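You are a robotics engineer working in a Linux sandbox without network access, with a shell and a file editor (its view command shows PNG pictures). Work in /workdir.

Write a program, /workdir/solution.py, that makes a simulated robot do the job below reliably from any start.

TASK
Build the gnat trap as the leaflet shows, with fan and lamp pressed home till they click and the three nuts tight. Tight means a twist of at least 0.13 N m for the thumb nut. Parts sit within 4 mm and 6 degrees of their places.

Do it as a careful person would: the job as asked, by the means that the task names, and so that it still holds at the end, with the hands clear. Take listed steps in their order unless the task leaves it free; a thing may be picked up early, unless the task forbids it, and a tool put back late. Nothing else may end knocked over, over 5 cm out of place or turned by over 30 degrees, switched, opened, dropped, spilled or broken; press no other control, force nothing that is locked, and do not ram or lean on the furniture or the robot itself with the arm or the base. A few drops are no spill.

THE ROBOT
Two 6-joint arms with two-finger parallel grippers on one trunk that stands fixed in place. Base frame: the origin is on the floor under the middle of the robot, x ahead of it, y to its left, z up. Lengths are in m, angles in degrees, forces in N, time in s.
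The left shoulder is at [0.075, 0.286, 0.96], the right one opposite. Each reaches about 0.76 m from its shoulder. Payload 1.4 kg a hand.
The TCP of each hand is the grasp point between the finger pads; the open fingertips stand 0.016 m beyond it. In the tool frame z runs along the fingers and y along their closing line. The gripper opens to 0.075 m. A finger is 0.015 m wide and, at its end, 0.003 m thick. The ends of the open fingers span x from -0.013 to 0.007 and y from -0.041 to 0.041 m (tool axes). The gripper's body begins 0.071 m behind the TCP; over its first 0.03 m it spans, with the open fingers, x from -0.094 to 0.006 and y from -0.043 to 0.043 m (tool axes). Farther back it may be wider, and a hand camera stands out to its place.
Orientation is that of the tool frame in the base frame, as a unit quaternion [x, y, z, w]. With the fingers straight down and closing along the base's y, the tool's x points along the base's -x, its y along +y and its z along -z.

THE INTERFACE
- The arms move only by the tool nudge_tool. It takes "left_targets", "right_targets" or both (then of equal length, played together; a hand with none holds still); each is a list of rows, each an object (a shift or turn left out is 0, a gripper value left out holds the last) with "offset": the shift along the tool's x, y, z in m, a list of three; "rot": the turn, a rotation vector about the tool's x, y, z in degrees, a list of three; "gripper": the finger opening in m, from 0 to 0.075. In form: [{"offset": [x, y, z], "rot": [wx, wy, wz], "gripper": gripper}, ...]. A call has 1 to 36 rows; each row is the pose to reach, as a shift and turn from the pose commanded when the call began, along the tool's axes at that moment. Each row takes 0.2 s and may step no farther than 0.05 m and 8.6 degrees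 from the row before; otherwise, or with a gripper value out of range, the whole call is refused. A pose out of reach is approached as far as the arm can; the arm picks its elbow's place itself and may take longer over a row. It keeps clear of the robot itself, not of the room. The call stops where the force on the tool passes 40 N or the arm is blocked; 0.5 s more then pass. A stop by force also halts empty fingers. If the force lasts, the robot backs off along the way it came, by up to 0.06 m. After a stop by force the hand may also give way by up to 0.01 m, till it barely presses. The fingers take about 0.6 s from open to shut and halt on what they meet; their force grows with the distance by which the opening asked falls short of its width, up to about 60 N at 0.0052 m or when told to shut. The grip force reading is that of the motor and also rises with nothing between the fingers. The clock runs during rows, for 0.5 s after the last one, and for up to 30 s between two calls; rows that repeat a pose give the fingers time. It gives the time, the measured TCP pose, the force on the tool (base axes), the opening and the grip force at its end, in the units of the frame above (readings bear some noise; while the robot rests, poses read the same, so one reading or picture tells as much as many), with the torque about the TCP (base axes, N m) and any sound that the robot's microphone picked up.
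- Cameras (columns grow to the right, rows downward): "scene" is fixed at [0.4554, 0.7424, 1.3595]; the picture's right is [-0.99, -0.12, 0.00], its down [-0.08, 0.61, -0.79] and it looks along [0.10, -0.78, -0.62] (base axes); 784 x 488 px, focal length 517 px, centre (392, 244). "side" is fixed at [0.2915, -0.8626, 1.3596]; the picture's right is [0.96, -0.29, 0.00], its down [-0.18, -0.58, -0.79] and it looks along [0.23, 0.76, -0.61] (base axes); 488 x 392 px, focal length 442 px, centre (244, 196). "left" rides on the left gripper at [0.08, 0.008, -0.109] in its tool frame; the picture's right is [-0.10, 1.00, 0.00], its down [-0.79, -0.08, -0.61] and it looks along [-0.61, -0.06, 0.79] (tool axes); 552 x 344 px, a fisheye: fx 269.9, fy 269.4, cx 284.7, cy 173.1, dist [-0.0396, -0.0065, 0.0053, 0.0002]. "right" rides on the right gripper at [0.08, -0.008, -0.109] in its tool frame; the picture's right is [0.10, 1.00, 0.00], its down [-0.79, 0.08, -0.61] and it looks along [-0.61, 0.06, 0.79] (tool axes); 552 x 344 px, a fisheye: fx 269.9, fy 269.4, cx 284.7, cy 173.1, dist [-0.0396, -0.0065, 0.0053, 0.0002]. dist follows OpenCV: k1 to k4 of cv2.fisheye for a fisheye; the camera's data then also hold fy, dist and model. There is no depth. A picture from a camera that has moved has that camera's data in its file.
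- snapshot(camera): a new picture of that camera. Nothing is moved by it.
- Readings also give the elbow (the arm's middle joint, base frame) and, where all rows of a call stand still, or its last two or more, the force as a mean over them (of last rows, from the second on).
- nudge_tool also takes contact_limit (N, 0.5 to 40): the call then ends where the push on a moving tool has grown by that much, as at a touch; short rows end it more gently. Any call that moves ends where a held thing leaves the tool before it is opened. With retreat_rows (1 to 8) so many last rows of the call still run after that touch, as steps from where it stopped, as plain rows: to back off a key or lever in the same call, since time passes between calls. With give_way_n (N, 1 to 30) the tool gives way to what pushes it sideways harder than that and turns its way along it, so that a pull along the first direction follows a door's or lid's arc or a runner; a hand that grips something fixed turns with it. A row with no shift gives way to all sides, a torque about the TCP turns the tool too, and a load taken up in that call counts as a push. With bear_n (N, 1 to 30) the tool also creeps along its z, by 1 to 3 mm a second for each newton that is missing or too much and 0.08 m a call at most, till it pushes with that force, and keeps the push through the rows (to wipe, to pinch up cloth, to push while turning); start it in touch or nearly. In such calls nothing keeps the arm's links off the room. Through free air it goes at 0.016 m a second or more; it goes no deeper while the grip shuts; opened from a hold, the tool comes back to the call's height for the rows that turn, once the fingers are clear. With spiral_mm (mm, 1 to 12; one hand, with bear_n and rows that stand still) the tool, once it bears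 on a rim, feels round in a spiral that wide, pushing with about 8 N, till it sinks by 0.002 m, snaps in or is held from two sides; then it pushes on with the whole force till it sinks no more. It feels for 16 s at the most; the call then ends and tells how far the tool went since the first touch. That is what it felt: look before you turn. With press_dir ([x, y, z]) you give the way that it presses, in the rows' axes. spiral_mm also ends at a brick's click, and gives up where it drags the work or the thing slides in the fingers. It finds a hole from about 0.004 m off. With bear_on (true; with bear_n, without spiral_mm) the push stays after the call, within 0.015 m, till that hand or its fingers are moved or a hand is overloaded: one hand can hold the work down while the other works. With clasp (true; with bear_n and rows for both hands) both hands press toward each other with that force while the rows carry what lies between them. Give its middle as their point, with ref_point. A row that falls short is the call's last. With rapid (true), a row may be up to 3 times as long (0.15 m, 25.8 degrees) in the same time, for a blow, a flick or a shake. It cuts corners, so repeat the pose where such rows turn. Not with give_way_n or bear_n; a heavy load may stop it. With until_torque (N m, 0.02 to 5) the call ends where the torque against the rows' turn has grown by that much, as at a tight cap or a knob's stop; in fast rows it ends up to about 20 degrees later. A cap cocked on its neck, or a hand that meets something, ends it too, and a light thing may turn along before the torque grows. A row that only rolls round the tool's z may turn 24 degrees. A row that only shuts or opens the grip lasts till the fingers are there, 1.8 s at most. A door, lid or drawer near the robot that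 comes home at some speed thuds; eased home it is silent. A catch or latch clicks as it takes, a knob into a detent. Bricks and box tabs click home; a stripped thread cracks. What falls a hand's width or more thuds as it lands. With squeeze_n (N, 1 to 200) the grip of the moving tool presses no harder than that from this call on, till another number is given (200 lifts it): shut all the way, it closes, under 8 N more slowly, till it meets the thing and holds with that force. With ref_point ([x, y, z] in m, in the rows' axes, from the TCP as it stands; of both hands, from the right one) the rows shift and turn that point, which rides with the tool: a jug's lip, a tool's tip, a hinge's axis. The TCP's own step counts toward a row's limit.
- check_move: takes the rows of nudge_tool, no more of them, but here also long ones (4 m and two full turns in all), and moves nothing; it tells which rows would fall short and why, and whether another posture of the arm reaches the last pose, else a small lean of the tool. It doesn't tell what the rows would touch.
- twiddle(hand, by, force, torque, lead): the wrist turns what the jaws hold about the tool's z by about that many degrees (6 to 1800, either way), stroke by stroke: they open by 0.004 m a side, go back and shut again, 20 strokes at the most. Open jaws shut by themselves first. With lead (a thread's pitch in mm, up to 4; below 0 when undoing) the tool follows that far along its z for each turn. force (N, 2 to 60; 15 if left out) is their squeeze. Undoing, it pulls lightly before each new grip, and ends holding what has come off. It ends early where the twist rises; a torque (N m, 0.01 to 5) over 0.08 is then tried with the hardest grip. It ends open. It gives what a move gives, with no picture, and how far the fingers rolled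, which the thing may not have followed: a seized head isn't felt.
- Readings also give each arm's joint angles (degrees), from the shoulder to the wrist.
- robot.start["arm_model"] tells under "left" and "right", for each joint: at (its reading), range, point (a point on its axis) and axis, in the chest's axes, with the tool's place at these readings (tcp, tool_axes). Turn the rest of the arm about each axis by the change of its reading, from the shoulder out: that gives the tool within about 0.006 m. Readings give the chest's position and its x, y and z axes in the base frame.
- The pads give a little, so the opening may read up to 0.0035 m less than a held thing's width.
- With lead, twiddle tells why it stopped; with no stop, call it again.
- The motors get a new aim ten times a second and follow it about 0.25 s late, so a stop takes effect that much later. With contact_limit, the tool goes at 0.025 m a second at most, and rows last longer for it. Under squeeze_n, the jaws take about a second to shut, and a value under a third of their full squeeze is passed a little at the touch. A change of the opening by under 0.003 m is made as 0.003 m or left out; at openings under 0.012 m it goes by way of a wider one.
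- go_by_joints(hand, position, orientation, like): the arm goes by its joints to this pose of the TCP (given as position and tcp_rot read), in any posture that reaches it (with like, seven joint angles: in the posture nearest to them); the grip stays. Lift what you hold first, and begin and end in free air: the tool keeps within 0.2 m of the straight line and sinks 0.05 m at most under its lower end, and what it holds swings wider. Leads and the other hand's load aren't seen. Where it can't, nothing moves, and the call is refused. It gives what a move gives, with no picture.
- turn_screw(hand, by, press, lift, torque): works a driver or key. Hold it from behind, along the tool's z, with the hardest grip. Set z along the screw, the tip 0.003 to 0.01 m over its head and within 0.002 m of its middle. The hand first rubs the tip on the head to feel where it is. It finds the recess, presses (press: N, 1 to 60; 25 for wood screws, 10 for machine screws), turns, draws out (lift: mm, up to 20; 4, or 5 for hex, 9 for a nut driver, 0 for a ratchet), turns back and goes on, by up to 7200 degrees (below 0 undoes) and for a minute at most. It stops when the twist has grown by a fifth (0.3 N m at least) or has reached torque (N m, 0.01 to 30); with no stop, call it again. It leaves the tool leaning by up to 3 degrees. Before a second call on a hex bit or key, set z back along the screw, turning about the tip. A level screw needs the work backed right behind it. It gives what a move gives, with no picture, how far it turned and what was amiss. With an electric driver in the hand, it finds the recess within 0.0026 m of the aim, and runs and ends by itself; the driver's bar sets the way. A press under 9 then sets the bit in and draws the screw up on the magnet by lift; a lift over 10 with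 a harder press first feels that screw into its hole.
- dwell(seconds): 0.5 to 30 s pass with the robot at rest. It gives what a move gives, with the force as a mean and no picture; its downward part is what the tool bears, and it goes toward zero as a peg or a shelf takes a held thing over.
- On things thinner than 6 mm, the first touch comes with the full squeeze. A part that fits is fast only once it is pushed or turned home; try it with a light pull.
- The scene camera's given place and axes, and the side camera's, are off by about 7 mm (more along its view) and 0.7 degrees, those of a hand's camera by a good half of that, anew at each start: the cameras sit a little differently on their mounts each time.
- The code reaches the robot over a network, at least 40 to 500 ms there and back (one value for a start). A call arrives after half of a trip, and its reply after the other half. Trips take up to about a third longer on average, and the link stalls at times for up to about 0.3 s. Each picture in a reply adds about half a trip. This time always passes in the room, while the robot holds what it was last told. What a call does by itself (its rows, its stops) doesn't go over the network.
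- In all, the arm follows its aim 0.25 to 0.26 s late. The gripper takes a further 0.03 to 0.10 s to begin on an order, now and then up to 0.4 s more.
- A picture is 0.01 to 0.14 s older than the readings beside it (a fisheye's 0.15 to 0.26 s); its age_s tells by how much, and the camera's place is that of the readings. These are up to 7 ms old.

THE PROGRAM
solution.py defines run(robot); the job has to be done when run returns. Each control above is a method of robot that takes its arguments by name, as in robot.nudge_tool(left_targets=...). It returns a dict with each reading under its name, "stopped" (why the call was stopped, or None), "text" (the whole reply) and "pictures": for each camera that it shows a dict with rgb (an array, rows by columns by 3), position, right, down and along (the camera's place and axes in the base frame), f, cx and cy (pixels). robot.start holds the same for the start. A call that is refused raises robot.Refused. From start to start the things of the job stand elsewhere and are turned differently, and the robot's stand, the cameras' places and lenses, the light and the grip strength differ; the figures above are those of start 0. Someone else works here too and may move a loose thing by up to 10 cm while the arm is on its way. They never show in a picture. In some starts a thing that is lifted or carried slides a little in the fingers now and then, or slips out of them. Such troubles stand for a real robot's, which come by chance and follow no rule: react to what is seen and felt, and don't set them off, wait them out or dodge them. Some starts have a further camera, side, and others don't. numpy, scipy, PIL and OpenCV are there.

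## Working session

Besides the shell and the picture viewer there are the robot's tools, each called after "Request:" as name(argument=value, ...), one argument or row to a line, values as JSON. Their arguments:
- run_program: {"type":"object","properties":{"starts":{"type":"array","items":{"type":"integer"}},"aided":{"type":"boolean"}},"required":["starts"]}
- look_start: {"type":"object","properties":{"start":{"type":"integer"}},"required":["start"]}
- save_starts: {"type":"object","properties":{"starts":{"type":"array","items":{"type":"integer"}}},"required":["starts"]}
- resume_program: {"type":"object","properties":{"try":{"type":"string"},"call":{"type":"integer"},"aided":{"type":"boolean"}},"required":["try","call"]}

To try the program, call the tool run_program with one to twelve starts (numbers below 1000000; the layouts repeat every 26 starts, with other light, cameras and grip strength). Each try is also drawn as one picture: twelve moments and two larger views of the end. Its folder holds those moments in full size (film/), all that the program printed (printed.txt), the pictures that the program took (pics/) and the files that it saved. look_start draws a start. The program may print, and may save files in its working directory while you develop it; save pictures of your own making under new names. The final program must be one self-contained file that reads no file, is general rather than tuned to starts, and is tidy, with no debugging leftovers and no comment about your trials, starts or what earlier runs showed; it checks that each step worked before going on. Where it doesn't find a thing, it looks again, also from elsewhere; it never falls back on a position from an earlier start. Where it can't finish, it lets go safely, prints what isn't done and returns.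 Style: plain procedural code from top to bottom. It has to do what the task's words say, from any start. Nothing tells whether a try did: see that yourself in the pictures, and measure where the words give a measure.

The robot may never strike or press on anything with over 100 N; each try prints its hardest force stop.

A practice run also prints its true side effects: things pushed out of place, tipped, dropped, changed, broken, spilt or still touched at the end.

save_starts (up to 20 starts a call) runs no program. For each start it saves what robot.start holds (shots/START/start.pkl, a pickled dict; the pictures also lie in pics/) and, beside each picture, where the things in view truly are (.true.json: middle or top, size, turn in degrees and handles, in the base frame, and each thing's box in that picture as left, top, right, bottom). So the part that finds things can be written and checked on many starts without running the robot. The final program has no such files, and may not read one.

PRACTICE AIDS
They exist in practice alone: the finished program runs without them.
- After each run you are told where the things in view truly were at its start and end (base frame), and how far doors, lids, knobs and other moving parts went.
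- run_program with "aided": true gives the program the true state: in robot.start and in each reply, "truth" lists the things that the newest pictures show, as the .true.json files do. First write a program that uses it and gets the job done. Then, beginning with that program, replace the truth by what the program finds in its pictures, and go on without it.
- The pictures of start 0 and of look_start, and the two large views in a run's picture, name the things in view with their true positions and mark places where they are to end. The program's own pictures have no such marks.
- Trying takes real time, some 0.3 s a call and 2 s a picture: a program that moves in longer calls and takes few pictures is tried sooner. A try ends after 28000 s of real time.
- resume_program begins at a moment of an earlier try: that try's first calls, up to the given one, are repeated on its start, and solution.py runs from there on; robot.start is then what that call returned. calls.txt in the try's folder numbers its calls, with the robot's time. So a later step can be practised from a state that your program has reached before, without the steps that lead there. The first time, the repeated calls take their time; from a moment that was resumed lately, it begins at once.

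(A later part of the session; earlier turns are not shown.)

Request:
run_program(
  starts=[43,45,46,47,48,57,58,59,60,62,63,66],
  aided=true,
)

```text
start 43: the program ran to its end; ended at 2212 s after 980 calls; force stops 0; side effects: none; picture: runs/032_start43/film.png
truly, at the start (base frame, m): gnat trap base middle [0.535, -0.008, 0.807], turned -89.0 degrees; catch cup middle [0.434, 0.143, 0.74], turned 106.0 degrees; scent lure middle [0.402, 0.251, 0.732], turned 174.0 degrees; fan duct middle [0.62, 0.193, 0.737], turned -138.0 degrees; lamp grid middle [0.576, 0.373, 0.732], turned -135.0 degrees; rain roof middle [0.653, -0.231, 0.736], turned 109.0 degrees; short spacer middle [0.432, -0.366, 0.727], turned 169.0 degrees; long spacer middle [0.464, -0.207, 0.774], turned -79.0 degrees; short spacer middle [0.523, -0.419, 0.742], turned -127.0 degrees; long spacer middle [0.474, -0.256, 0.774], turned -79.0 degrees; short spacer middle [0.35, -0.397, 0.742], turned 171.0 degrees; long spacer middle [0.484, -0.305, 0.774], turned -79.0 degrees; fan rotor middle [0.429, 0.336, 0.73], turned -60.0 degrees; violet lamp middle [0.374, -0.118, 0.731], turned -176.0 degrees; thumb nut middle [0.417, -0.406, 0.726], turned 144.0 degrees; thumb nut middle [0.461, -0.391, 0.726], turned 174.0 degrees
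truly, at the end (base frame, m): gnat trap base middle [0.531, -0.007, 0.807], turned -94.0 degrees; catch cup middle [0.53, -0.006, 0.764], turned 69.0 degrees; fan duct middle [0.521, -0.019, 0.805], turned 146.0 degrees; lamp grid middle [0.53, -0.005, 0.828], turned -168.0 degrees; rain roof middle [0.531, -0.007, 0.898], turned 146.0 degrees; short spacer middle [0.495, -0.06, 0.766], turned 71.0 degrees; long spacer middle [0.495, -0.06, 0.838], turned -76.0 degrees; short spacer middle [0.595, -0.011, 0.766], turned -105.0 degrees; long spacer middle [0.503, 0.05, 0.838], turned -45.0 degrees; short spacer middle [0.503, 0.051, 0.766], turned -111.0 degrees; long spacer middle [0.595, -0.012, 0.838], turned -51.0 degrees; fan rotor middle [0.53, -0.007, 0.809], turned -106.0 degrees; violet lamp middle [0.53, -0.005, 0.849], turned -160.0 degrees; thumb nut middle [0.503, 0.051, 0.893], turned 163.0 degrees; thumb nut middle [0.495, -0.06, 0.893], turned 129.0 degrees; thumb nut middle [0.594, -0.011, 0.893], turned 39.0 degrees
The gnat trap is built.

start 45: the program ran to its end; ended at 2759 s after 1087 calls; force stops 0; side effects: none; picture: runs/032_start45/film.png
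truly, at the start (base frame, m): gnat trap base middle [0.49, -0.06, 0.807], turned -90.0 degrees; catch cup middle [0.364, 0.135, 0.74], turned 25.0 degrees; scent lure middle [0.27, 0.012, 0.732], turned 149.0 degrees; fan duct middle [0.576, 0.112, 0.737], turned -85.0 degrees; lamp grid middle [0.566, 0.394, 0.732], turned 171.0 degrees; rain roof middle [0.545, -0.275, 0.736], turned -110.0 degrees; short spacer middle [0.28, -0.193, 0.727], turned 33.0 degrees; long spacer middle [0.372, -0.243, 0.774], turned -94.0 degrees; short spacer middle [0.379, -0.134, 0.742], turned -3.0 degrees; long spacer middle [0.369, -0.293, 0.774], turned -94.0 degrees; short spacer middle [0.43, -0.42, 0.742], turned -101.0 degrees; long spacer middle [0.365, -0.342, 0.774], turned -94.0 degrees; fan rotor middle [0.445, 0.268, 0.73], turned -61.0 degrees; violet lamp middle [0.312, -0.107, 0.731], turned -122.0 degrees; thumb nut middle [0.543, -0.523, 0.726], turned 110.0 degrees; thumb nut middle [0.472, -0.453, 0.726], turned -164.0 degrees
truly, at the end (base frame, m): gnat trap base middle [0.483, -0.057, 0.807], turned -98.0 degrees; catch cup middle [0.483, -0.056, 0.764], turned -8.0 degrees; scent lure middle [0.483, -0.056, 0.76], turned 82.0 degrees; fan duct middle [0.499, -0.059, 0.805], turned -98.0 degrees; lamp grid middle [0.482, -0.055, 0.828], turned 108.0 degrees; rain roof middle [0.483, -0.057, 0.898], turned -98.0 degrees; short spacer middle [0.443, -0.107, 0.766], turned -8.0 degrees; long spacer middle [0.459, 0.002, 0.838], turned -68.0 degrees; short spacer middle [0.547, -0.066, 0.766], turned -33.0 degrees; long spacer middle [0.546, -0.067, 0.838], turned -71.0 degrees; short spacer middle [0.459, 0.003, 0.766], turned -72.0 degrees; long spacer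 middle [0.443, -0.107, 0.838], turned -49.0 degrees; fan rotor middle [0.483, -0.058, 0.809], turned -117.0 degrees; violet lamp middle [0.482, -0.055, 0.849], turned -162.0 degrees; thumb nut middle [0.443, -0.108, 0.893], turned 87.0 degrees; thumb nut middle [0.546, -0.066, 0.893], turned 171.0 degrees
Trouble with a nut: a part slipped out of the fingers.
Trouble with a nut: the nut is not where it was.
The gnat trap is built.

start 46: the program ran to its end; ended at 3034 s after 1361 calls; force stops 0; side effects: none; picture: runs/032_start46/film.png
truly, at the start (base frame, m): gnat trap base middle [0.543, -0.167, 0.807], turned -90.0 degrees; catch cup middle [0.432, -0.004, 0.74], turned 122.0 degrees; scent lure middle [0.459, 0.111, 0.732], turned -62.0 degrees; fan duct middle [0.658, 0.028, 0.737], turned 138.0 degrees; lamp grid middle [0.598, 0.232, 0.732], turned -117.0 degrees; rain roof middle [0.644, -0.407, 0.736], turned 127.0 degrees; short spacer middle [0.332, -0.332, 0.742], turned 172.0 degrees; long spacer middle [0.466, -0.32, 0.774], turned -100.0 degrees; short spacer middle [0.405, -0.554, 0.742], turned 111.0 degrees; long spacer middle [0.457, -0.369, 0.774], turned -100.0 degrees; short spacer middle [0.322, -0.265, 0.742], turned -151.0 degrees; long spacer middle [0.449, -0.419, 0.774], turned -100.0 degrees; fan rotor middle [0.432, 0.193, 0.73], turned 33.0 degrees; violet lamp middle [0.418, -0.232, 0.731], turned -72.0 degrees; thumb nut middle [0.412, -0.626, 0.726], turned -150.0 degrees; thumb nut middle [0.355, -0.536, 0.726], turned -17.0 degrees
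truly, at the end (base frame, m): gnat trap base middle [0.516, -0.172, 0.807], turned -109.0 degrees; catch cup middle [0.516, -0.171, 0.764], turned 87.0 degrees; scent lure middle [0.516, -0.17, 0.76], turned -136.0 degrees; fan duct middle [0.505, -0.183, 0.805], turned 131.0 degrees; lamp grid middle [0.517, -0.171, 0.828], turned 161.0 degrees; rain roof middle [0.517, -0.171, 0.898], turned 131.0 degrees; short spacer middle [0.504, -0.109, 0.766], turned -176.0 degrees; long spacer middle [0.577, -0.193, 0.838], turned -110.0 degrees; short spacer middle [0.577, -0.193, 0.766], turned 129.0 degrees; long spacer middle [0.504, -0.109, 0.838], turned -85.0 degrees; short spacer middle [0.468, -0.214, 0.766], turned 152.0 degrees; long spacer middle [0.468, -0.214, 0.838], turned -94.0 degrees; fan rotor middle [0.518, -0.172, 0.809], turned -17.0 degrees; violet lamp middle [0.517, -0.171, 0.849], turned 147.0 degrees; thumb nut middle [0.468, -0.214, 0.893], turned -9.0 degrees; thumb nut middle [0.577, -0.192, 0.893], turned -36.0 degrees
Trouble with a nut: the fingers missed the nut.
Trouble with a nut: no hand can reach the nut.
Trouble with a nut: no hand can reach the nut.
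Trouble with a nut: no hand can reach the nut.
Trouble with a nut: no hand can reach the nut.
The gnat trap is built.

start 47: the program ran to its end; ended at 2645 s after 986 calls; force stops 0; side effects: none; picture: runs/032_start47/film.png
truly, at the start (base frame, m): gnat trap base middle [0.497, -0.057, 0.807], turned -93.0 degrees; catch cup middle [0.372, 0.132, 0.74], turned -71.0 degrees; scent lure middle [0.401, 0.275, 0.732], turned -155.0 degrees; fan duct middle [0.579, 0.184, 0.737], turned -14.0 degrees; lamp grid middle [0.591, 0.376, 0.732], turned -99.0 degrees; rain roof middle [0.566, -0.287, 0.736], turned -91.0 degrees; short spacer middle [0.497, -0.511, 0.742], turned 116.0 degrees; long spacer middle [0.365, -0.194, 0.774], turned -86.0 degrees; short spacer middle [0.334, -0.369, 0.742], turned -149.0 degrees; long spacer middle [0.369, -0.244, 0.774], turned -86.0 degrees; short spacer middle [0.434, -0.276, 0.742], turned -69.0 degrees; long spacer middle [0.373, -0.294, 0.774], turned -86.0 degrees; fan rotor middle [0.309, 0.258, 0.73], turned -166.0 degrees; violet lamp middle [0.33, -0.096, 0.731], turned -139.0 degrees; thumb nut middle [0.358, -0.447, 0.726], turned 48.0 degrees; thumb nut middle [0.525, -0.471, 0.726], turned -3.0 degrees
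truly, at the end (base frame, m): gnat trap base middle [0.496, -0.057, 0.807], turned -99.0 degrees; catch cup middle [0.496, -0.056, 0.764], turned -93.0 degrees; scent lure middle [0.496, -0.056, 0.76], turned -145.0 degrees; fan duct middle [0.511, -0.059, 0.805], turned -99.0 degrees; lamp grid middle [0.495, -0.055, 0.828], turned -148.0 degrees; rain roof middle [0.496, -0.056, 0.898], turned -98.0 degrees; short spacer middle [0.559, -0.067, 0.766], turned -153.0 degrees; long spacer middle [0.457, -0.106, 0.838], turned -79.0 degrees; short spacer middle [0.457, -0.107, 0.766], turned 158.0 degrees; long spacer middle [0.473, 0.003, 0.838], turned -72.0 degrees; short spacer middle [0.473, 0.002, 0.766], turned 61.0 degrees; long spacer middle [0.559, -0.066, 0.838], turned -53.0 degrees; fan rotor middle [0.494, -0.056, 0.809], turned 155.0 degrees; violet lamp middle [0.495, -0.055, 0.849], turned 57.0 degrees; thumb nut middle [0.456, -0.107, 0.893], turned 59.0 degrees; thumb nut middle [0.559, -0.066, 0.893], turned 7.0 degrees
Trouble with the fan: the rotor is not where it was.
The gnat trap is built.

start 48: the program ran to its end; ended at 2299 s after 1033 calls; force stops 0; side effects: none; picture: runs/032_start48/film.png
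truly, at the start (base frame, m): gnat trap base middle [0.502, -0.102, 0.807], turned -94.0 degrees; catch cup middle [0.349, 0.077, 0.74], turned 89.0 degrees; scent lure middle [0.427, 0.132, 0.732], turned -148.0 degrees; fan duct middle [0.553, 0.119, 0.737], turned -62.0 degrees; lamp grid middle [0.618, 0.302, 0.732], turned 152.0 degrees; rain roof middle [0.624, -0.34, 0.736], turned 0.0 degrees; short spacer middle [0.659, -0.079, 0.742], turned 63.0 degrees; long spacer middle [0.417, -0.324, 0.774], turned -94.0 degrees; short spacer middle [0.29, -0.147, 0.742], turned 65.0 degrees; long spacer middle [0.413, -0.374, 0.774], turned -94.0 degrees; short spacer middle [0.415, -0.488, 0.742], turned -147.0 degrees; long spacer middle [0.409, -0.424, 0.774], turned -94.0 degrees; fan rotor middle [0.455, 0.297, 0.73], turned 75.0 degrees; violet lamp middle [0.298, -0.003, 0.731], turned 105.0 degrees; thumb nut middle [0.287, -0.351, 0.726], turned -45.0 degrees; thumb nut middle [0.478, -0.497, 0.726], turned -90.0 degrees
truly, at the end (base frame, m): gnat trap base middle [0.5, -0.102, 0.807], turned -98.0 degrees; catch cup middle [0.5, -0.101, 0.764], turned 62.0 degrees; fan duct middle [0.517, -0.104, 0.805], turned -98.0 degrees; lamp grid middle [0.501, -0.101, 0.828], turned 103.0 degrees; rain roof middle [0.5, -0.101, 0.898], turned 22.0 degrees; short spacer middle [0.461, -0.152, 0.766], turned 5.0 degrees; long spacer middle [0.563, -0.11, 0.838], turned -75.0 degrees; short spacer middle [0.476, -0.042, 0.766], turned 144.0 degrees; long spacer middle [0.476, -0.042, 0.838], turned -56.0 degrees; short spacer middle [0.564, -0.11, 0.766], turned -48.0 degrees; long spacer middle [0.461, -0.152, 0.838], turned -61.0 degrees; fan rotor middle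 [0.501, -0.1, 0.809], turned 63.0 degrees; violet lamp middle [0.501, -0.101, 0.849], turned 167.0 degrees; thumb nut middle [0.461, -0.152, 0.893], turned -76.0 degrees; thumb nut middle [0.476, -0.043, 0.893], turned -116.0 degrees; thumb nut middle [0.564, -0.111, 0.893], turned -76.0 degrees
Trouble with the fan: the grip does not suit the place.
The gnat trap is built.

start 57: the program ran to its end; ended at 2150 s after 989 calls; force stops 0; side effects: none; picture: runs/032_start57/film.png
truly, at the start (base frame, m): gnat trap base middle [0.567, 0.05, 0.807], turned -88.0 degrees; catch cup middle [0.497, 0.216, 0.74], turned -26.0 degrees; scent lure middle [0.571, 0.335, 0.732], turned 37.0 degrees; fan duct middle [0.642, 0.233, 0.737], turned 91.0 degrees; lamp grid middle [0.572, 0.429, 0.732], turned 79.0 degrees; rain roof middle [0.613, -0.143, 0.736], turned 179.0 degrees; short spacer middle [0.597, -0.366, 0.742], turned 110.0 degrees; long spacer middle [0.478, -0.122, 0.774], turned -93.0 degrees; short spacer middle [0.448, -0.321, 0.742], turned 122.0 degrees; long spacer middle [0.475, -0.172, 0.774], turned -93.0 degrees; short spacer middle [0.354, -0.072, 0.742], turned -156.0 degrees; long spacer middle [0.473, -0.222, 0.774], turned -93.0 degrees; fan rotor middle [0.431, 0.409, 0.73], turned -89.0 degrees; violet lamp middle [0.348, 0.156, 0.731], turned -166.0 degrees; thumb nut middle [0.433, -0.036, 0.726], turned -156.0 degrees; thumb nut middle [0.353, -0.265, 0.726], turned 49.0 degrees
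truly, at the end (base frame, m): gnat trap base middle [0.566, 0.064, 0.807], turned -99.0 degrees; catch cup middle [0.566, 0.064, 0.764], turned -64.0 degrees; scent lure middle [0.566, 0.065, 0.76], turned 21.0 degrees; fan duct middle [0.56, 0.079, 0.805], turned 21.0 degrees; lamp grid middle [0.565, 0.065, 0.828], turned 21.0 degrees; rain roof middle [0.567, 0.064, 0.898], turned 141.0 degrees; short spacer middle [0.526, 0.014, 0.766], turned 135.0 degrees; long spacer middle [0.63, 0.054, 0.838], turned -78.0 degrees; short spacer middle [0.543, 0.123, 0.766], turned 155.0 degrees; long spacer middle [0.544, 0.124, 0.838], turned -85.0 degrees; short spacer middle [0.629, 0.055, 0.766], turned -119.0 degrees; long spacer middle [0.527, 0.014, 0.838], turned -77.0 degrees; fan rotor middle [0.566, 0.063, 0.809], turned -125.0 degrees; violet lamp middle [0.565, 0.065, 0.849], turned 168.0 degrees; thumb nut middle [0.543, 0.123, 0.893], turned -164.0 degrees; thumb nut middle [0.63, 0.054, 0.893], turned -32.0 degrees
The gnat trap is built.

start 58: the program ran to its end; ended at 2416 s after 924 calls; force stops 0; side effects: none; picture: runs/032_start58/film.png
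truly, at the start (base frame, m): gnat trap base middle [0.522, -0.168, 0.807], turned -169.0 degrees; catch cup middle [0.35, 0.009, 0.74], turned 1.0 degrees; scent lure middle [0.347, -0.07, 0.732], turned -178.0 degrees; fan duct middle [0.525, 0.066, 0.737], turned -168.0 degrees; lamp grid middle [0.63, 0.227, 0.732], turned 102.0 degrees; rain roof middle [0.547, -0.408, 0.736], turned -85.0 degrees; short spacer middle [0.349, -0.604, 0.742], turned -72.0 degrees; long spacer middle [0.405, -0.333, 0.774], turned -93.0 degrees; short spacer middle [0.326, -0.246, 0.742], turned 130.0 degrees; long spacer middle [0.402, -0.383, 0.774], turned -93.0 degrees; short spacer middle [0.329, -0.2, 0.742], turned 158.0 degrees; long spacer middle [0.399, -0.433, 0.774], turned -93.0 degrees; fan rotor middle [0.356, 0.142, 0.73], turned -111.0 degrees; violet lamp middle [0.271, 0.145, 0.731], turned -128.0 degrees; thumb nut middle [0.528, -0.598, 0.726], turned -77.0 degrees; thumb nut middle [0.537, -0.548, 0.726], turned 177.0 degrees
truly, at the end (base frame, m): gnat trap base middle [0.519, -0.167, 0.807], turned -170.0 degrees; catch cup middle [0.518, -0.166, 0.764], turned -67.0 degrees; scent lure middle [0.518, -0.166, 0.76], turned -171.0 degrees; fan duct middle [0.521, -0.183, 0.805], turned -170.0 degrees; lamp grid middle [0.518, -0.167, 0.828], turned 30.0 degrees; rain roof middle [0.518, -0.167, 0.898], turned -50.0 degrees; short spacer middle [0.459, -0.144, 0.766], turned -13.0 degrees; long spacer middle [0.568, -0.126, 0.838], turned -69.0 degrees; short spacer middle [0.529, -0.23, 0.766], turned 16.0 degrees; long spacer middle [0.529, -0.23, 0.838], turned -69.0 degrees; short spacer middle [0.568, -0.126, 0.766], turned 173.0 degrees;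 long spacer middle [0.458, -0.144, 0.838], turned -54.0 degrees; fan rotor middle [0.518, -0.168, 0.809], turned -175.0 degrees; violet lamp middle [0.518, -0.167, 0.849], turned 125.0 degrees; thumb nut middle [0.529, -0.23, 0.893], turned -70.0 degrees; thumb nut middle [0.459, -0.145, 0.893], turned -172.0 degrees
The gnat trap is built.

start 59: the program ran to its end; ended at 2066 s after 912 calls; force stops 0; side effects: none; picture: runs/032_start59/film.png
truly, at the start (base frame, m): gnat trap base middle [0.492, -0.059, 0.807], turned -90.0 degrees; catch cup middle [0.378, 0.103, 0.74], turned -78.0 degrees; scent lure middle [0.342, -0.108, 0.732], turned -46.0 degrees; fan duct middle [0.544, 0.183, 0.737], turned 81.0 degrees; lamp grid middle [0.466, 0.364, 0.732], turned -67.0 degrees; rain roof middle [0.644, -0.338, 0.736], turned 152.0 degrees; short spacer middle [0.501, -0.226, 0.742], turned -168.0 degrees; long spacer middle [0.428, -0.218, 0.774], turned -113.0 degrees; short spacer middle [0.412, -0.379, 0.742], turned 101.0 degrees; long spacer middle [0.409, -0.264, 0.774], turned -113.0 degrees; short spacer middle [0.498, -0.484, 0.742], turned 47.0 degrees; long spacer middle [0.39, -0.311, 0.774], turned -113.0 degrees; fan rotor middle [0.346, 0.209, 0.73], turned -19.0 degrees; violet lamp middle [0.298, -0.038, 0.731], turned 143.0 degrees; thumb nut middle [0.46, -0.386, 0.726], turned 137.0 degrees; thumb nut middle [0.618, -0.063, 0.726], turned -121.0 degrees
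truly, at the end (base frame, m): gnat trap base middle [0.487, -0.059, 0.807], turned -91.0 degrees; catch cup middle [0.487, -0.058, 0.764], turned -94.0 degrees; scent lure middle [0.488, -0.058, 0.76], turned 0.0 degrees; fan duct middle [0.48, -0.045, 0.805], turned 29.0 degrees; lamp grid middle [0.488, -0.058, 0.828], turned -107.0 degrees; rain roof middle [0.488, -0.058, 0.898], turned 149.0 degrees; short spacer middle [0.453, -0.114, 0.766], turned 62.0 degrees; long spacer middle [0.454, -0.113, 0.838], turned -98.0 degrees; short spacer middle [0.55, -0.06, 0.766], turned 126.0 degrees; long spacer middle [0.456, -0.003, 0.838], turned -76.0 degrees; short spacer middle [0.456, -0.002, 0.766], turned 113.0 degrees; long spacer middle [0.551, -0.06, 0.838], turned -92.0 degrees; fan rotor middle [0.489, -0.06, 0.809], turned -39.0 degrees; violet lamp middle [0.488, -0.058, 0.849], turned 88.0 degrees; thumb nut middle [0.551, -0.06, 0.893], turned 114.0 degrees; thumb nut middle [0.454, -0.114, 0.893], turned 66.0 degrees
The gnat trap is built.

start 60: the program ran to its end; ended at 2261 s after 967 calls; force stops 0; side effects: none; picture: runs/032_start60/film.png
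truly, at the start (base frame, m): gnat trap base middle [0.5, -0.157, 0.807], turned -88.0 degrees; catch cup middle [0.452, 0.019, 0.74], turned -73.0 degrees; scent lure middle [0.467, 0.144, 0.732], turned -120.0 degrees; fan duct middle [0.65, 0.038, 0.737], turned -71.0 degrees; lamp grid middle [0.53, 0.278, 0.732], turned 107.0 degrees; rain roof middle [0.545, -0.364, 0.736], turned 176.0 degrees; short spacer middle [0.318, -0.226, 0.742], turned 79.0 degrees; long spacer middle [0.399, -0.313, 0.774], turned -90.0 degrees; short spacer middle [0.356, -0.212, 0.742], turned 77.0 degrees; long spacer middle [0.399, -0.363, 0.774], turned -90.0 degrees; short spacer middle [0.414, -0.546, 0.742], turned -117.0 degrees; long spacer middle [0.399, -0.413, 0.774], turned -90.0 degrees; fan rotor middle [0.396, 0.227, 0.73], turned 115.0 degrees; violet lamp middle [0.305, 0.075, 0.731], turned -136.0 degrees; thumb nut middle [0.539, -0.615, 0.726], turned -169.0 degrees; thumb nut middle [0.466, -0.542, 0.726], turned -76.0 degrees
truly, at the end (base frame, m): gnat trap base middle [0.485, -0.165, 0.807], turned -86.0 degrees; catch cup middle [0.485, -0.166, 0.764], turned -103.0 degrees; fan duct middle [0.501, -0.163, 0.805], turned -86.0 degrees; lamp grid middle [0.485, -0.164, 0.828], turned 35.0 degrees; rain roof middle [0.485, -0.164, 0.898], turned 154.0 degrees; short spacer middle [0.448, -0.112, 0.766], turned 96.0 degrees; long spacer middle [0.549, -0.16, 0.838], turned -81.0 degrees; short spacer middle [0.457, -0.223, 0.766], turned 90.0 degrees; long spacer middle [0.449, -0.112, 0.838], turned -64.0 degrees; short spacer middle [0.548, -0.16, 0.766], turned -63.0 degrees; long spacer middle [0.457, -0.223, 0.838], turned -71.0 degrees; fan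 rotor middle [0.485, -0.163, 0.809], turned 72.0 degrees; violet lamp middle [0.485, -0.164, 0.849], turned 178.0 degrees; thumb nut middle [0.457, -0.223, 0.893], turned 173.0 degrees; thumb nut middle [0.449, -0.112, 0.893], turned -86.0 degrees; thumb nut middle [0.549, -0.16, 0.893], turned -76.0 degrees
Trouble with the fan: the grip does not suit the place.
The gnat trap is built.

start 62: the program ran to its end; ended at 2930 s after 1165 calls; force stops 1, the hardest at 40 N; side effects: none; picture: runs/032_start62/film.png
truly, at the start (base frame, m): gnat trap base middle [0.588, 0.008, 0.807], turned 178.0 degrees; catch cup middle [0.36, 0.039, 0.74], turned 121.0 degrees; scent lure middle [0.552, 0.142, 0.732], turned 67.0 degrees; fan duct middle [0.5, 0.343, 0.737], turned -172.0 degrees; lamp grid middle [0.33, 0.239, 0.732], turned 95.0 degrees; rain roof middle [0.528, -0.332, 0.736], turned -106.0 degrees; short spacer middle [0.491, -0.177, 0.742], turned -93.0 degrees; long spacer middle [0.372, -0.224, 0.774], turned -95.0 degrees; short spacer middle [0.521, -0.11, 0.742], turned 163.0 degrees; long spacer middle [0.368, -0.273, 0.774], turned -95.0 degrees; short spacer middle [0.448, -0.511, 0.742], turned -2.0 degrees; long spacer middle [0.364, -0.323, 0.774], turned -95.0 degrees; fan rotor middle [0.445, 0.21, 0.73], turned 171.0 degrees; violet lamp middle [0.3, -0.105, 0.731], turned 141.0 degrees; thumb nut middle [0.613, -0.497, 0.726], turned 65.0 degrees; thumb nut middle [0.524, -0.525, 0.726], turned 9.0 degrees
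truly, at the end (base frame, m): gnat trap base middle [0.606, 0.026, 0.807], turned 164.0 degrees; catch cup middle [0.606, 0.027, 0.764], turned 130.0 degrees; scent lure middle [0.606, 0.027, 0.76], turned 87.0 degrees; fan duct middle [0.602, 0.011, 0.805], turned 164.0 degrees; lamp grid middle [0.606, 0.027, 0.828], turned 42.0 degrees; rain roof middle [0.606, 0.027, 0.898], turned -76.0 degrees; short spacer middle [0.589, -0.035, 0.766], turned -81.0 degrees; long spacer middle [0.668, 0.041, 0.838], turned -71.0 degrees; short spacer middle [0.669, 0.041, 0.766], turned 158.0 degrees; long spacer middle [0.562, 0.073, 0.838], turned -65.0 degrees; short spacer middle [0.562, 0.072, 0.766], turned 49.0 degrees; long spacer middle [0.588, -0.035, 0.838], turned -73.0 degrees; fan rotor middle [0.605, 0.027, 0.809], turned 136.0 degrees; violet lamp middle [0.606, 0.027, 0.849], turned 65.0 degrees; thumb nut middle [0.562, 0.072, 0.893], turned 87.0 degrees; thumb nut middle [0.669, 0.041, 0.893], turned 22.0 degrees
Trouble with a nut: the hand met something.
Trouble with a nut: the hand met something on its way.
Trouble with a nut: the hand met something.
Trouble with a nut: the fingers missed the nut.
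The gnat trap is built.

start 63: the program ran to its end; ended at 2528 s after 1071 calls; force stops 0; side effects: none; picture: runs/032_start63/film.png
truly, at the start (base frame, m): gnat trap base middle [0.579, -0.06, 0.807], turned -83.0 degrees; catch cup middle [0.475, 0.157, 0.74], turned 90.0 degrees; scent lure middle [0.394, 0.131, 0.732], turned 4.0 degrees; fan duct middle [0.654, 0.141, 0.737], turned 148.0 degrees; lamp grid middle [0.788, 0.389, 0.732], turned 96.0 degrees; rain roof middle [0.698, -0.285, 0.736], turned 154.0 degrees; short spacer middle [0.415, -0.418, 0.742], turned 19.0 degrees; long spacer middle [0.466, -0.223, 0.774], turned -90.0 degrees; short spacer middle [0.538, -0.319, 0.742], turned 153.0 degrees; long spacer middle [0.466, -0.273, 0.774], turned -90.0 degrees; short spacer middle [0.482, -0.505, 0.742], turned 58.0 degrees; long spacer middle [0.466, -0.323, 0.774], turned -90.0 degrees; fan rotor middle [0.471, 0.298, 0.73], turned -101.0 degrees; violet lamp middle [0.441, 0.047, 0.731], turned -137.0 degrees; thumb nut middle [0.435, -0.13, 0.726], turned -69.0 degrees; thumb nut middle [0.734, -0.075, 0.726], turned 85.0 degrees
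truly, at the end (base frame, m): gnat trap base middle [0.577, -0.056, 0.807], turned -96.0 degrees; catch cup middle [0.578, -0.056, 0.764], turned 55.0 degrees; scent lure middle [0.579, -0.055, 0.76], turned -48.0 degrees; fan duct middle [0.568, -0.068, 0.805], turned 144.0 degrees; lamp grid middle [0.577, -0.055, 0.828], turned 78.0 degrees; rain roof middle [0.577, -0.055, 0.898], turned 144.0 degrees; short spacer middle [0.553, 0.003, 0.766], turned 64.0 degrees; long spacer middle [0.54, -0.107, 0.838], turned -96.0 degrees; short spacer middle [0.54, -0.107, 0.766], turned 82.0 degrees; long spacer middle [0.641, -0.063, 0.838], turned -78.0 degrees; short spacer middle [0.64, -0.062, 0.766], turned 66.0 degrees; long spacer middle [0.552, 0.003, 0.838], turned -73.0 degrees; fan rotor middle [0.578, -0.057, 0.809], turned -97.0 degrees; violet lamp middle [0.577, -0.055, 0.849], turned -164.0 degrees; thumb nut middle [0.552, 0.003, 0.893], turned -149.0 degrees; thumb nut middle [0.539, -0.107, 0.893], turned 8.0 degrees
Trouble with a nut: the nut is not where it was.
The gnat trap is built.

start 66: the program ran to its end; ended at 2967 s after 1432 calls; force stops 0; side effects: none; picture: runs/032_start66/film.png
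truly, at the start (base frame, m): gnat trap base middle [0.637, -0.047, 0.807], turned 105.0 degrees; catch cup middle [0.447, 0.089, 0.74], turned -167.0 degrees; scent lure middle [0.362, 0.218, 0.732], turned -27.0 degrees; fan duct middle [0.595, 0.141, 0.737], turned 94.0 degrees; lamp grid middle [0.742, 0.275, 0.732], turned -160.0 degrees; rain roof middle [0.619, -0.288, 0.736], turned -93.0 degrees; short spacer middle [0.48, 0.006, 0.742], turned 13.0 degrees; long spacer middle [0.472, -0.187, 0.774], turned -88.0 degrees; short spacer middle [0.737, -0.335, 0.742], turned 80.0 degrees; long spacer middle [0.474, -0.237, 0.774], turned -88.0 degrees; short spacer middle [0.379, -0.35, 0.742], turned 145.0 degrees; long spacer middle [0.476, -0.287, 0.774], turned -88.0 degrees; fan rotor middle [0.416, 0.3, 0.73], turned 122.0 degrees; violet lamp middle [0.459, -0.068, 0.731], turned -168.0 degrees; thumb nut middle [0.36, -0.138, 0.726], turned 84.0 degrees; thumb nut middle [0.479, -0.373, 0.726], turned 41.0 degrees
truly, at the end (base frame, m): gnat trap base middle [0.641, -0.056, 0.807], turned 98.0 degrees; catch cup middle [0.64, -0.057, 0.764], turned -175.0 degrees; scent lure middle [0.641, -0.057, 0.76], turned -33.0 degrees; fan duct middle [0.625, -0.058, 0.805], turned 98.0 degrees; lamp grid middle [0.641, -0.057, 0.828], turned 155.0 degrees; rain roof middle [0.641, -0.055, 0.898], turned -22.0 degrees; short spacer middle [0.68, -0.106, 0.766], turned -18.0 degrees; long spacer middle [0.665, 0.003, 0.838], turned -68.0 degrees; short spacer middle [0.664, 0.003, 0.766], turned 89.0 degrees; long spacer middle [0.578, -0.064, 0.838], turned -83.0 degrees; short spacer middle [0.576, -0.064, 0.766], turned -172.0 degrees; long spacer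 middle [0.679, -0.106, 0.838], turned -86.0 degrees; fan rotor middle [0.641, -0.055, 0.809], turned 62.0 degrees; violet lamp middle [0.641, -0.057, 0.849], turned -137.0 degrees; thumb nut middle [0.36, -0.138, 0.726], turned 84.0 degrees; thumb nut middle [0.479, -0.373, 0.726], turned 41.0 degrees
Trouble with a nut: the nut does not get tight.
Trouble with a nut: the nut does not get tight.
Trouble with a nut: the nut does not get tight.
Trouble with a nut: the nut does not get tight.
Trouble with a nut: the nut does not get tight.
Trouble with a nut: the nut does not get tight.
Not done: a nut, a nut, a nut
```

```bash
cd /workdir; cp -r src old1/src_032; cat tmp/lg.sh; cat tmp/ov.py | head -40; for s in 45 46 47 48 60 62 63 66; do echo == $s; grep -n "TROUBLE\|survey missing" runs/032_start$s/log.txt | cut -c1-150; done
```

```text
#!/bin/bash
# lg.sh run from to [grep -v pattern]
awk -v a=$2 -v b=$3 '$1+0>=a && $1+0<=b' /workdir/runs/$1*/log.txt | sed -E 's/(left|right) joints allow.*: \[[^]]*\]//; s/ +/ /g; s/\[ /[/g; s/\. /, /g; s/-0,/0,/g; s/True/+/; s/stops so far: [0-9]+, the hardest at [0-9]+ N//; s/ , / /' | grep -vE "${4:-XXX}" | cut -c1-${W:-200}
# ov.py run call[:zoom] ... : pictures with the fitted outlines, cropped round the last thing measured
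exec(open('/workdir/tmp/dev.py').read())
run=glob.glob('/workdir/runs/'+sys.argv[1]+'*')[0];O,PICS=pickle.load(open(run+'/over.pkl','rb'));ims=[]
for a in sys.argv[2:]:
    n,z=(list(map(float,a.split(':')))+[1])[:2];n=int(n)
    o=[e for e in O if e[0]==n];im=cv2.imdecode(PICS[n],1)
    c=o[-1][3].mean(0) if z>1 and o and len(o[-1][3]) else np.array([275.5,171.5])
    A=np.array([[z,0,275.5-z*c[0]],[0,z,171.5-z*c[1]]]);im=cv2.warpAffine(im,A,(552,344),flags=cv2.INTER_CUBIC)
    for e,col in zip(o[::-1],((0,0,255),(0,255,255),(255,255,0),(255,0,255))*3):
        for p in e[3]@A[:,:2].T+A[:,2]: cv2.circle(im,tuple(np.int32(p*16)),10,col,-1,cv2.LINE_AA,4)
    cv2.putText(im,a,(5,20),0,.6,(255,255,255),2);ims.append(im)
mont(ims,min(len(ims),2),'/workdir/tmp/a.png')
== 45
44:  40 survey missing []
1194: 840 TROUBLE a part slipped out of the fingers 1087
1227: 885 survey missing []
1235: 890 TROUBLE the nut is not where it was 1479
1266: 933 survey missing []
== 46
46:  40 survey missing []
1113: 782 TROUBLE the fingers missed the nut 1484
1148: 826 survey missing []
1408:1034 survey missing []
1410:1034 TROUBLE no hand can reach the nut 1758
1440:1076 survey missing []
1442:1076 TROUBLE no hand can reach the nut 1758
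1471:1118 survey missing []
1473:1118 TROUBLE no hand can reach the nut 1758
1503:1160 survey missing []
1505:1160 TROUBLE no hand can reach the nut 1758
1535:1202 survey missing []
== 47
43:  40 survey missing []
360: 260 TROUBLE the rotor is not where it was 1479
403: 303 survey missing []
== 48
47:  40 survey missing []
451: 317 TROUBLE the grip does not suit the place 1492
494: 363 survey missing []
== 60
46:  40 survey missing []
448: 309 TROUBLE the grip does not suit the place 1492
491: 355 survey missing []
== 62
45:  40 survey missing []
1093: 743 TROUBLE the hand met something 1127
1096: 745 TROUBLE the hand met something on its way 1157
1101: 749 TROUBLE the hand met something 1127
1134: 793 survey missing []
1167: 815 TROUBLE the fingers missed the nut 1808
1203: 860 survey missing []
== 63
44:  40 survey missing []
1075: 751 TROUBLE the nut is not where it was 1479
1108: 795 survey missing []
== 66
44:  40 survey missing []
1719:1120 TROUBLE the nut does not get tight 1854
1753:1165 survey missing []
1782:1181 TROUBLE the nut does not get tight 1854
1817:1226 survey missing []
1846:1242 TROUBLE the nut does not get tight 1854
1880:1287 survey missing []
1911:1305 TROUBLE the nut does not get tight 1854
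1947:1350 survey missing []
1975:1366 TROUBLE the nut does not get tight 1854
2010:1411 survey missing []
2038:1427 TROUBLE the nut does not get tight 1854
```

View /workdir/runs/032_start66/film.png

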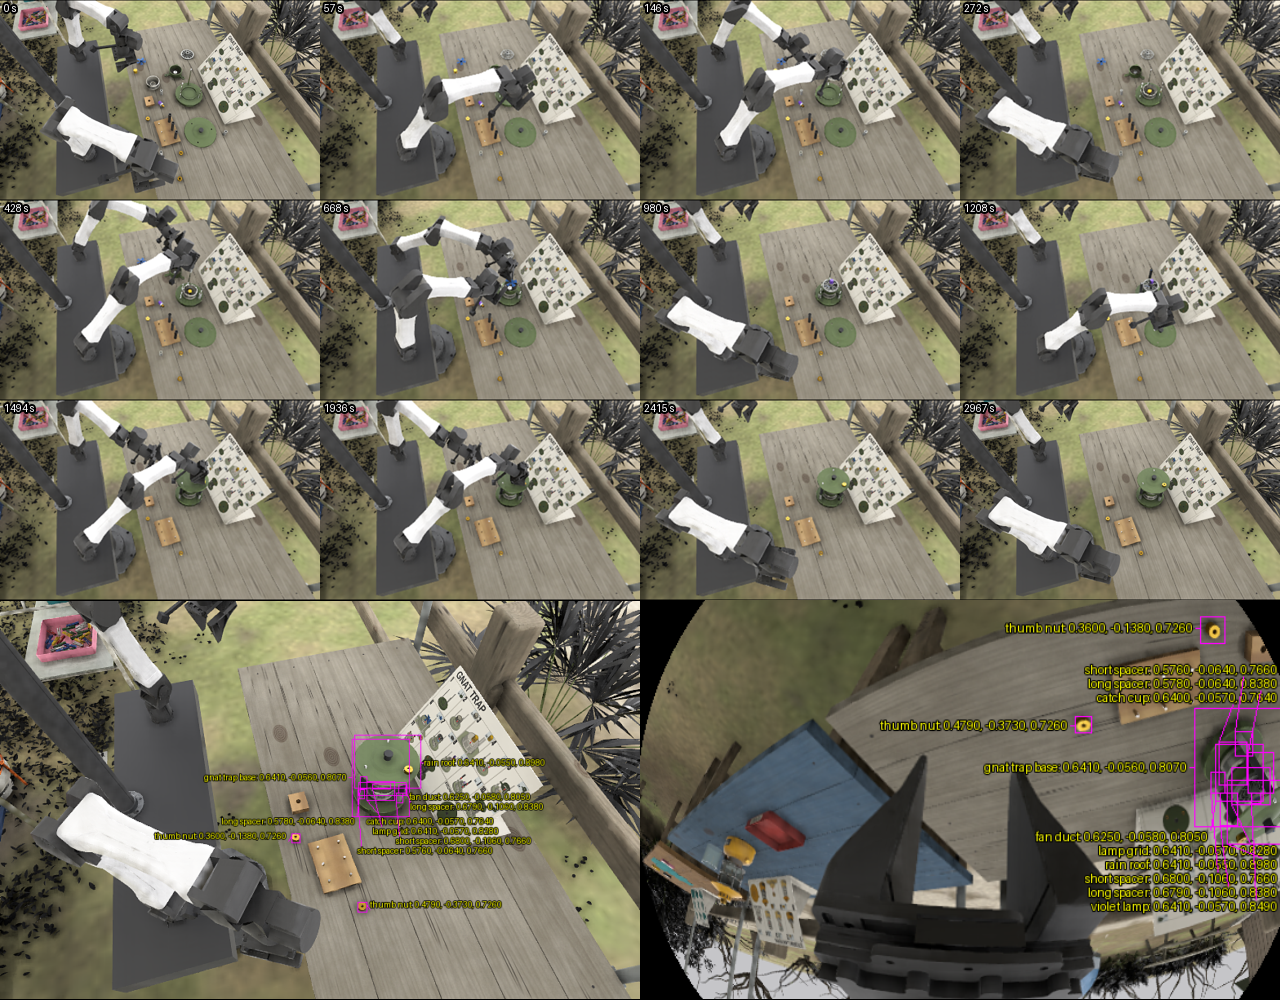

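```bash
cd /workdir; for s in 43 45 46 47 48 57 58 59 60 62 63 66; do tail -1 runs/032_start$s/log.txt; done; grep -n "== step" runs/032_start43/log.txt | cut -c1-100; grep "== step 16" runs/032_start66/log.txt; grep -E "plan turn|nut z|idle|twist|tight" runs/032_start66/log.txt | sed -E 's/ +/ /g' | cut -c1-110 | head -150
```

```text
 980 == end real 8854 cpu 386
1087 == end real 9874 cpu 647
1361 == end real 10027 cpu 1067
 986 == end real 8984 cpu 552
1033 == end real 8640 cpu 580
 989 == end real 8231 cpu 435
 924 == end real 8279 cpu 452
 912 == end real 8017 cpu 457
 967 == end real 7857 cpu 550
1165 == end real 9351 cpu 662
1071 == end real 9147 cpu 474
1432 == end real 12784 cpu 862
46:  40 == step 0 the nuts out of reach real 369 cpu 47
47:  40 == step 1 the cup real 375 cpu 48
98:  77 == step 2 the lure real 890 cpu 108
153: 112 == step 3 a short spacer real 1110 cpu 124
217: 159 == step 4 a short spacer real 1496 cpu 155
270: 196 == step 5 a short spacer real 1800 cpu 184
322: 233 == step 6 the duct real 2025 cpu 200
371: 268 == step 7 the fan real 2281 cpu 223
427: 305 == step 8 the fan's click real 2535 cpu 234
428: 305 == step 9 the grid real 2535 cpu 234
476: 337 == step 10 the lamp real 2787 cpu 254
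535: 376 == step 11 the lamp's click real 3137 cpu 265
563: 395 == step 12 a long spacer real 3286 cpu 268
613: 430 == step 13 a long spacer real 3517 cpu 283
662: 464 == step 14 a long spacer real 3735 cpu 296
711: 498 == step 15 the roof real 3964 cpu 307
761: 533 == step 16 a nut real 4240 cpu 326
807: 567 == step 16 a nut real 4466 cpu 340
979: 690 == step 17 a nut real 6149 cpu 349
1025: 724 == step 17 a nut real 6307 cpu 359
1179: 831 == step 18 a nut real 7345 cpu 367
1224: 864 == step 18 a nut real 7481 cpu 377
 600 == step 16 a nut real 4389 cpu 320
 634 == step 16 a nut real 4647 cpu 333
1165 == step 16 a nut real 11102 cpu 441
1165 == step 16 a nut real 11102 cpu 441
1226 == step 16 a nut real 11441 cpu 543
1226 == step 16 a nut real 11441 cpu 543
1287 == step 16 a nut real 11757 cpu 621
1287 == step 16 a nut real 11757 cpu 621
1350 == step 16 a nut real 12158 cpu 750
1350 == step 16 a nut real 12158 cpu 750
1411 == step 16 a nut real 12631 cpu 860
1411 == step 16 a nut real 12631 cpu 860
 634 plan turn nut 12 right 55 55.0 -20.0
 641 nut z 173.88 0 turn 0.2 base [626.8 -42.8] -46.12
 652 nut z 172.13 300.0 turn 0.28 base [627.1 -42.5] -46.4
 663 nut z 171.3 600.0 turn 0.2 base [627.3 -42.9] -46.2
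 674 nut z 170.49 900.0 turn 0.0 base [627.5 -43.1] -46.2
 685 nut z 169.65 1200.0 turn 0.23 base [627.5 -43.6] -45.97
 696 nut z 168.82 1500.0 turn 0.35 base [627.5 -44.1] -45.62
 707 nut z 167.81 1800.0 turn 0.27 base [627.5 -44.4] -45.88
 718 nut z 167.21 2100.0 turn 0.6 base [627.4 -44.4] -45.28
 722 idle -0.04 [-1.6, -0.3, 16.7]
 723 twist 2125.0 0.14 0 [1.2, 0.1, 19.1]
 726 twist 2140.0 0.14 0 [0.2, -1.1, 18.6]
 727 twist 2155.0 0.12 0 [2.0, 0.4, 18.1]
 728 twist 2175.0 0.13 0 [-2.1, -1.3, 17.8]
 731 nut z 166.93 2175.0 turn 0.49 base [627.4 -44.5] -45.77
 735 idle -0.03 [-0.4, 1.3, 17.1]
 736 twist 2190.0 0.11 0 [1.0, -1.4, 20.1]
 737 twist 2215.0 0.06 0 [1.3, 0.3, 19.1]
 738 twist 2240.0 0.1 0 [-1.1, -0.9, 18.4]
 739 twist 2250.0 0.08 0 [-0.8, -1.1, 18.5]
 742 nut z 167.06 2250.0 turn 0.29 base [627.3 -44.8] -45.48
 746 idle 0.05 [0.3, 0.9, 16.2]
 747 twist 2275.0 0.1 0 [4.3, 0.0, 17.7]
 748 twist 2300.0 0.08 0 [-1.5, -0.3, 17.3]
 749 twist 2325.0 0.03 0 [-0.9, -1.6, 16.9]
 752 nut z 166.97 2325.0 turn 0.28 base [627.7 -45.2] -45.76
 756 idle -0.02 [-0.3, 0.9, 16.8]
 757 twist 2350.0 0.09 0 [-1.4, -0.7, 17.3]
 758 twist 2375.0 0.08 0 [-1.7, -1.3, 18.5]
 759 twist 2400.0 0.12 0 [-0.8, -1.4, 17.2]
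 762 nut z 167.02 2400.0 turn 0.49 base [627.4 -45.6] -46.26
 766 idle -0.04 [2.1, 0.6, 17.5]
 767 twist 2415.0 0.11 0 [1.5, 0.1, 17.3]
 768 twist 2440.0 0.14 0 [-0.8, -1.4, 17.4]
 769 twist 2455.0 0.13 0 [-1.9, -0.3, 17.4]
 770 twist 2470.0 0.08 0 [-2.1, 0.3, 17.4]
 771 twist 2475.0 0.09 0 [-0.8, -1.6, 17.5]
 774 nut z 167.0 2475.0 turn 0.12 base [627.4 -46.1] -46.37
 778 idle -0.0 [1.3, 0.4, 18.4]
 779 twist 2500.0 0.11 0 [2.1, 1.5, 19.1]
 780 twist 2525.0 0.07 0 [1.0, 0.0, 18.2]
 781 twist 2550.0 0.09 0 [-2.6, -0.9, 20.6]
 784 nut z 167.03 2550.0 turn 0.08 base [627.5 -46.2] -46.45
 788 idle -0.01 [2.3, 0.6, 18.9]
 789 twist 2575.0 0.13 0 [0.0, 0.1, 18.3]
 790 twist 2590.0 0.08 0 [-0.1, -0.4, 18.7]
 791 twist 2615.0 0.05 0 [0.6, -0.3, 17.1]
 792 twist 2625.0 0.06 0 [0.0, -0.3, 17.5]
 795 nut z 167.01 2625.0 turn 0.15 base [627.6 -46.4] -46.6
 799 idle -0.02 [2.9, 1.4, 17.1]
 800 twist 2650.0 0.12 0 [-0.7, -1.3, 16.9]
 801 twist 2665.0 0.08 0 [2.6, 0.6, 17.6]
 802 twist 2690.0 0.08 0 [-0.8, -1.0, 16.3]
 803 twist 2700.0 0.13 0 [-1.1, -0.8, 16.8]
 806 nut z 167.02 2700.0 turn 0.53 base [627.6 -46.7] -47.13
 810 idle -0.02 [2.3, 1.1, 17.9]
 811 twist 2715.0 0.08 0 [1.7, 0.1, 17.0]
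 812 twist 2740.0 0.09 0 [-2.5, -1.3, 18.9]
 813 twist 2765.0 0.09 0 [-0.5, -0.9, 17.8]
 814 twist 2775.0 0.04 0 [-0.2, -0.7, 18.1]
 817 nut z 167.01 2775.0 turn 0.2 base [627.8 -47. ] -46.93
 821 idle 0.02 [0.1, 0.2, 17.7]
 822 twist 2800.0 0.06 0 [1.6, -0.3, 19.1]
 823 twist 2825.0 0.05 0 [-2.9, -0.1, 18.6]
 824 twist 2850.0 0.05 0 [1.5, 0.4, 18.9]
 827 nut z 167.03 2850.0 turn 0.43 base [627.6 -47.5] -47.36
 831 idle -0.01 [-0.3, 0.7, 16.8]
 832 twist 2875.0 0.13 0 [0.7, -0.2, 18.8]
 833 twist 2890.0 0.08 0 [-2.7, -0.1, 18.9]
 834 twist 2915.0 0.06 0 [1.3, 0.1, 19.1]
 835 twist 2925.0 0.12 0 [-1.6, -1.2, 17.5]
 838 nut z 167.03 2925.0 turn 0.17 base [628. -47.8] -47.53
 842 idle 0.02 [-1.5, -0.9, 18.1]
 843 twist 2950.0 0.03 0 [-0.9, -0.4, 18.0]
 844 twist 2975.0 0.07 0 [-0.8, 0.1, 20.6]
 845 twist 3000.0 0.02 0 [-1.5, -1.4, 18.1]
 848 nut z 167.03 3000.0 turn 0.02 base [628. -48.1] -47.55
 852 idle -0.04 [-1.8, 1.1, 17.0]
 853 twist 3025.0 0.12 0 [3.5, 1.0, 18.6]
 854 twist 3040.0 0.1 0 [1.5, 0.4, 19.6]
 855 twist 3065.0 0.12 0 [-3.6, -1.3, 17.2]
 856 twist 3075.0 0.1 0 [0.8, -0.4, 18.0]
 859 nut z 167.01 3075.0 turn 0.1 base [628.2 -48.1] -47.45
 863 idle -0.02 [-2.6, 0.2, 18.4]
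 866 twist 3100.0 0.13 0 [1.2, -0.2, 18.8]
 867 twist 3115.0 0.13 0 [-2.3, -0.3, 19.4]
 868 twist 3130.0 0.09 0 [-2.4, -0.9, 19.3]
 869 twist 3150.0 0.07 0 [1.6, 0.5, 18.3]
 872 nut z 166.99 3150.0 turn 0.05 base [628.3 -48.3] -47.51
 876 idle -0.01 [-1.5, -0.2, 18.3]
 877 twist 3175.0 0.07 0 [-0.1, -0.2, 19.2]
 878 twist 3200.0 0.07 0 [2.2, 1.8, 19.1]
 879 twist 3225.0 0.11 0 [1.2, 1.2, 18.0]
 882 nut z 167.02 3225.0 turn 0.19 base [628.3 -48.6] -47.7
 886 idle 0.02 [-0.5, 0.0, 17.4]
 887 twist 3250.0 0.06 0 [2.3, 0.0, 18.9]
 888 twist 3275.0 0.1 0 [-1.2, -0.5, 17.5]
 889 twist 3300.0 0.08 0 [-1.2, -1.5, 18.2]
 892 nut z 166.99 3300.0 turn 0.07 base [628.5 -48.8] -47.77
 896 idle -0.02 [-1.3, -0.6, 16.8]
 897 twist 3325.0 0.12 0 [1.2, 0.6, 19.0]
 898 twist 3350.0 0.13 0 [0.6, 0.5, 18.2]
 899 twist 3365.0 0.1 0 [-2.6, -1.1, 18.8]
 900 twist 3375.0 0.11 0 [1.1, -0.5, 18.2]
 903 nut z 166.98 3375.0 turn 0.28 base [628.5 -49. ] -48.05
 907 idle -0.01 [3.3, 1.0, 17.7]
 908 twist 3400.0 0.08 0 [0.7, -0.4, 19.3]
 909 twist 3425.0 0.04 0 [1.7, 0.1, 19.7]
 910 twist 3450.0 0.05 0 [-0.2, -0.3, 17.1]
 913 nut z 166.98 3450.0 turn 0.09 base [628.6 -49.2] -48.14
 917 idle -0.04 [2.4, 1.9, 17.5]
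 918 twist 3475.0 0.08 0 [2.0, 0.5, 17.2]
 919 twist 3500.0 0.09 0 [1.0, -0.4, 17.7]
 920 twist 3525.0 0.08 0 [2.0, 0.7, 17.9]
 923 nut z 167.0 3525.0 turn 0.64 base [628.4 -49.6] -48.78
 927 idle 0.0 [3.4, 0.7, 18.1]
 928 twist 3550.0 0.1 0 [-0.1, -0.2, 19.0]
 929 twist 3575.0 0.06 0 [-1.8, -0.6, 18.4]
 930 twist 3600.0 0.08 0 [-1.4, -0.9, 18.1]
 933 nut z 167.0 3600.0 turn 0.11 base [628.7 -49.8] -48.9
 937 idle -0.06 [-1.7, 0.6, 19.2]
 940 twist 3625.0 0.13 0 [0.1, 0.4, 19.0]
 941 twist 3640.0 0.11 0 [2.0, 0.9, 18.8]
 942 twist 3665.0 0.1 0 [-1.5, -0.7, 17.4]
 943 twist 3675.0 0.13 0 [-2.1, -1.1, 17.0]
 946 nut z 167.01 3675.0 turn 0.1 base [628.6 -49.8] -48.8
 950 idle -0.04 [-1.4, 2.1, 17.6]
 951 twist 3690.0 0.1 0 [1.8, 0.0, 18.3]
 952 twist 3715.0 0.11 0 [1.5, -0.8, 18.6]
 953 twist 3740.0 0.08 0 [-0.8, -0.7, 18.2]
 956 twist 3750.0 0.12 0 [-1.1, -0.6, 18.0]
 959 nut z 167.01 3750.0 turn 0.15 base [628.4 -49.9] -48.65
 963 idle -0.08 [2.3, 1.7, 19.1]
 966 twist 3765.0 0.19 0.02 [3.1, 1.6, 17.3]
 967 twist 3780.0 0.12 0 [3.1, 1.8, 16.2]
 970 twist 3805.0 0.11 0 [3.3, 1.1, 17.3]
 973 twist 3825.0 0.2 0.03 [1.8, 0.5, 17.6]
 976 nut z 166.99 3825.0 turn 0.06 base [628.8 -50.2] -48.71
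 980 idle 0.02 [-2.0, -0.6, 17.8]
 981 twist 3840.0 0.03 0 [1.4, 0.8, 19.1]
 982 twist 3865.0 0.06 0 [2.8, 0.4, 19.0]
 983 twist 3890.0 0.06 0 [-0.7, -0.9, 17.6]
 984 twist 3900.0 0.11 0 [2.6, 1.2, 18.4]
 987 nut z 167.01 3900.0 turn 0.38 base [628.7 -50.7] -49.1
 991 idle 0.0 [2.3, 1.0, 18.4]
 992 twist 3925.0 0.08 0 [2.1, 1.2, 18.3]
 993 twist 3950.0 0.08 0 [-1.5, -0.1, 17.8]
 994 twist 3975.0 0.07 0 [-2.6, 0.0, 17.3]
 997 nut z 167.0 3975.0 turn 0.01 base [628.9 -50.9] -49.1
1001 idle 0.02 [-0.1, 0.2, 18.4]
```

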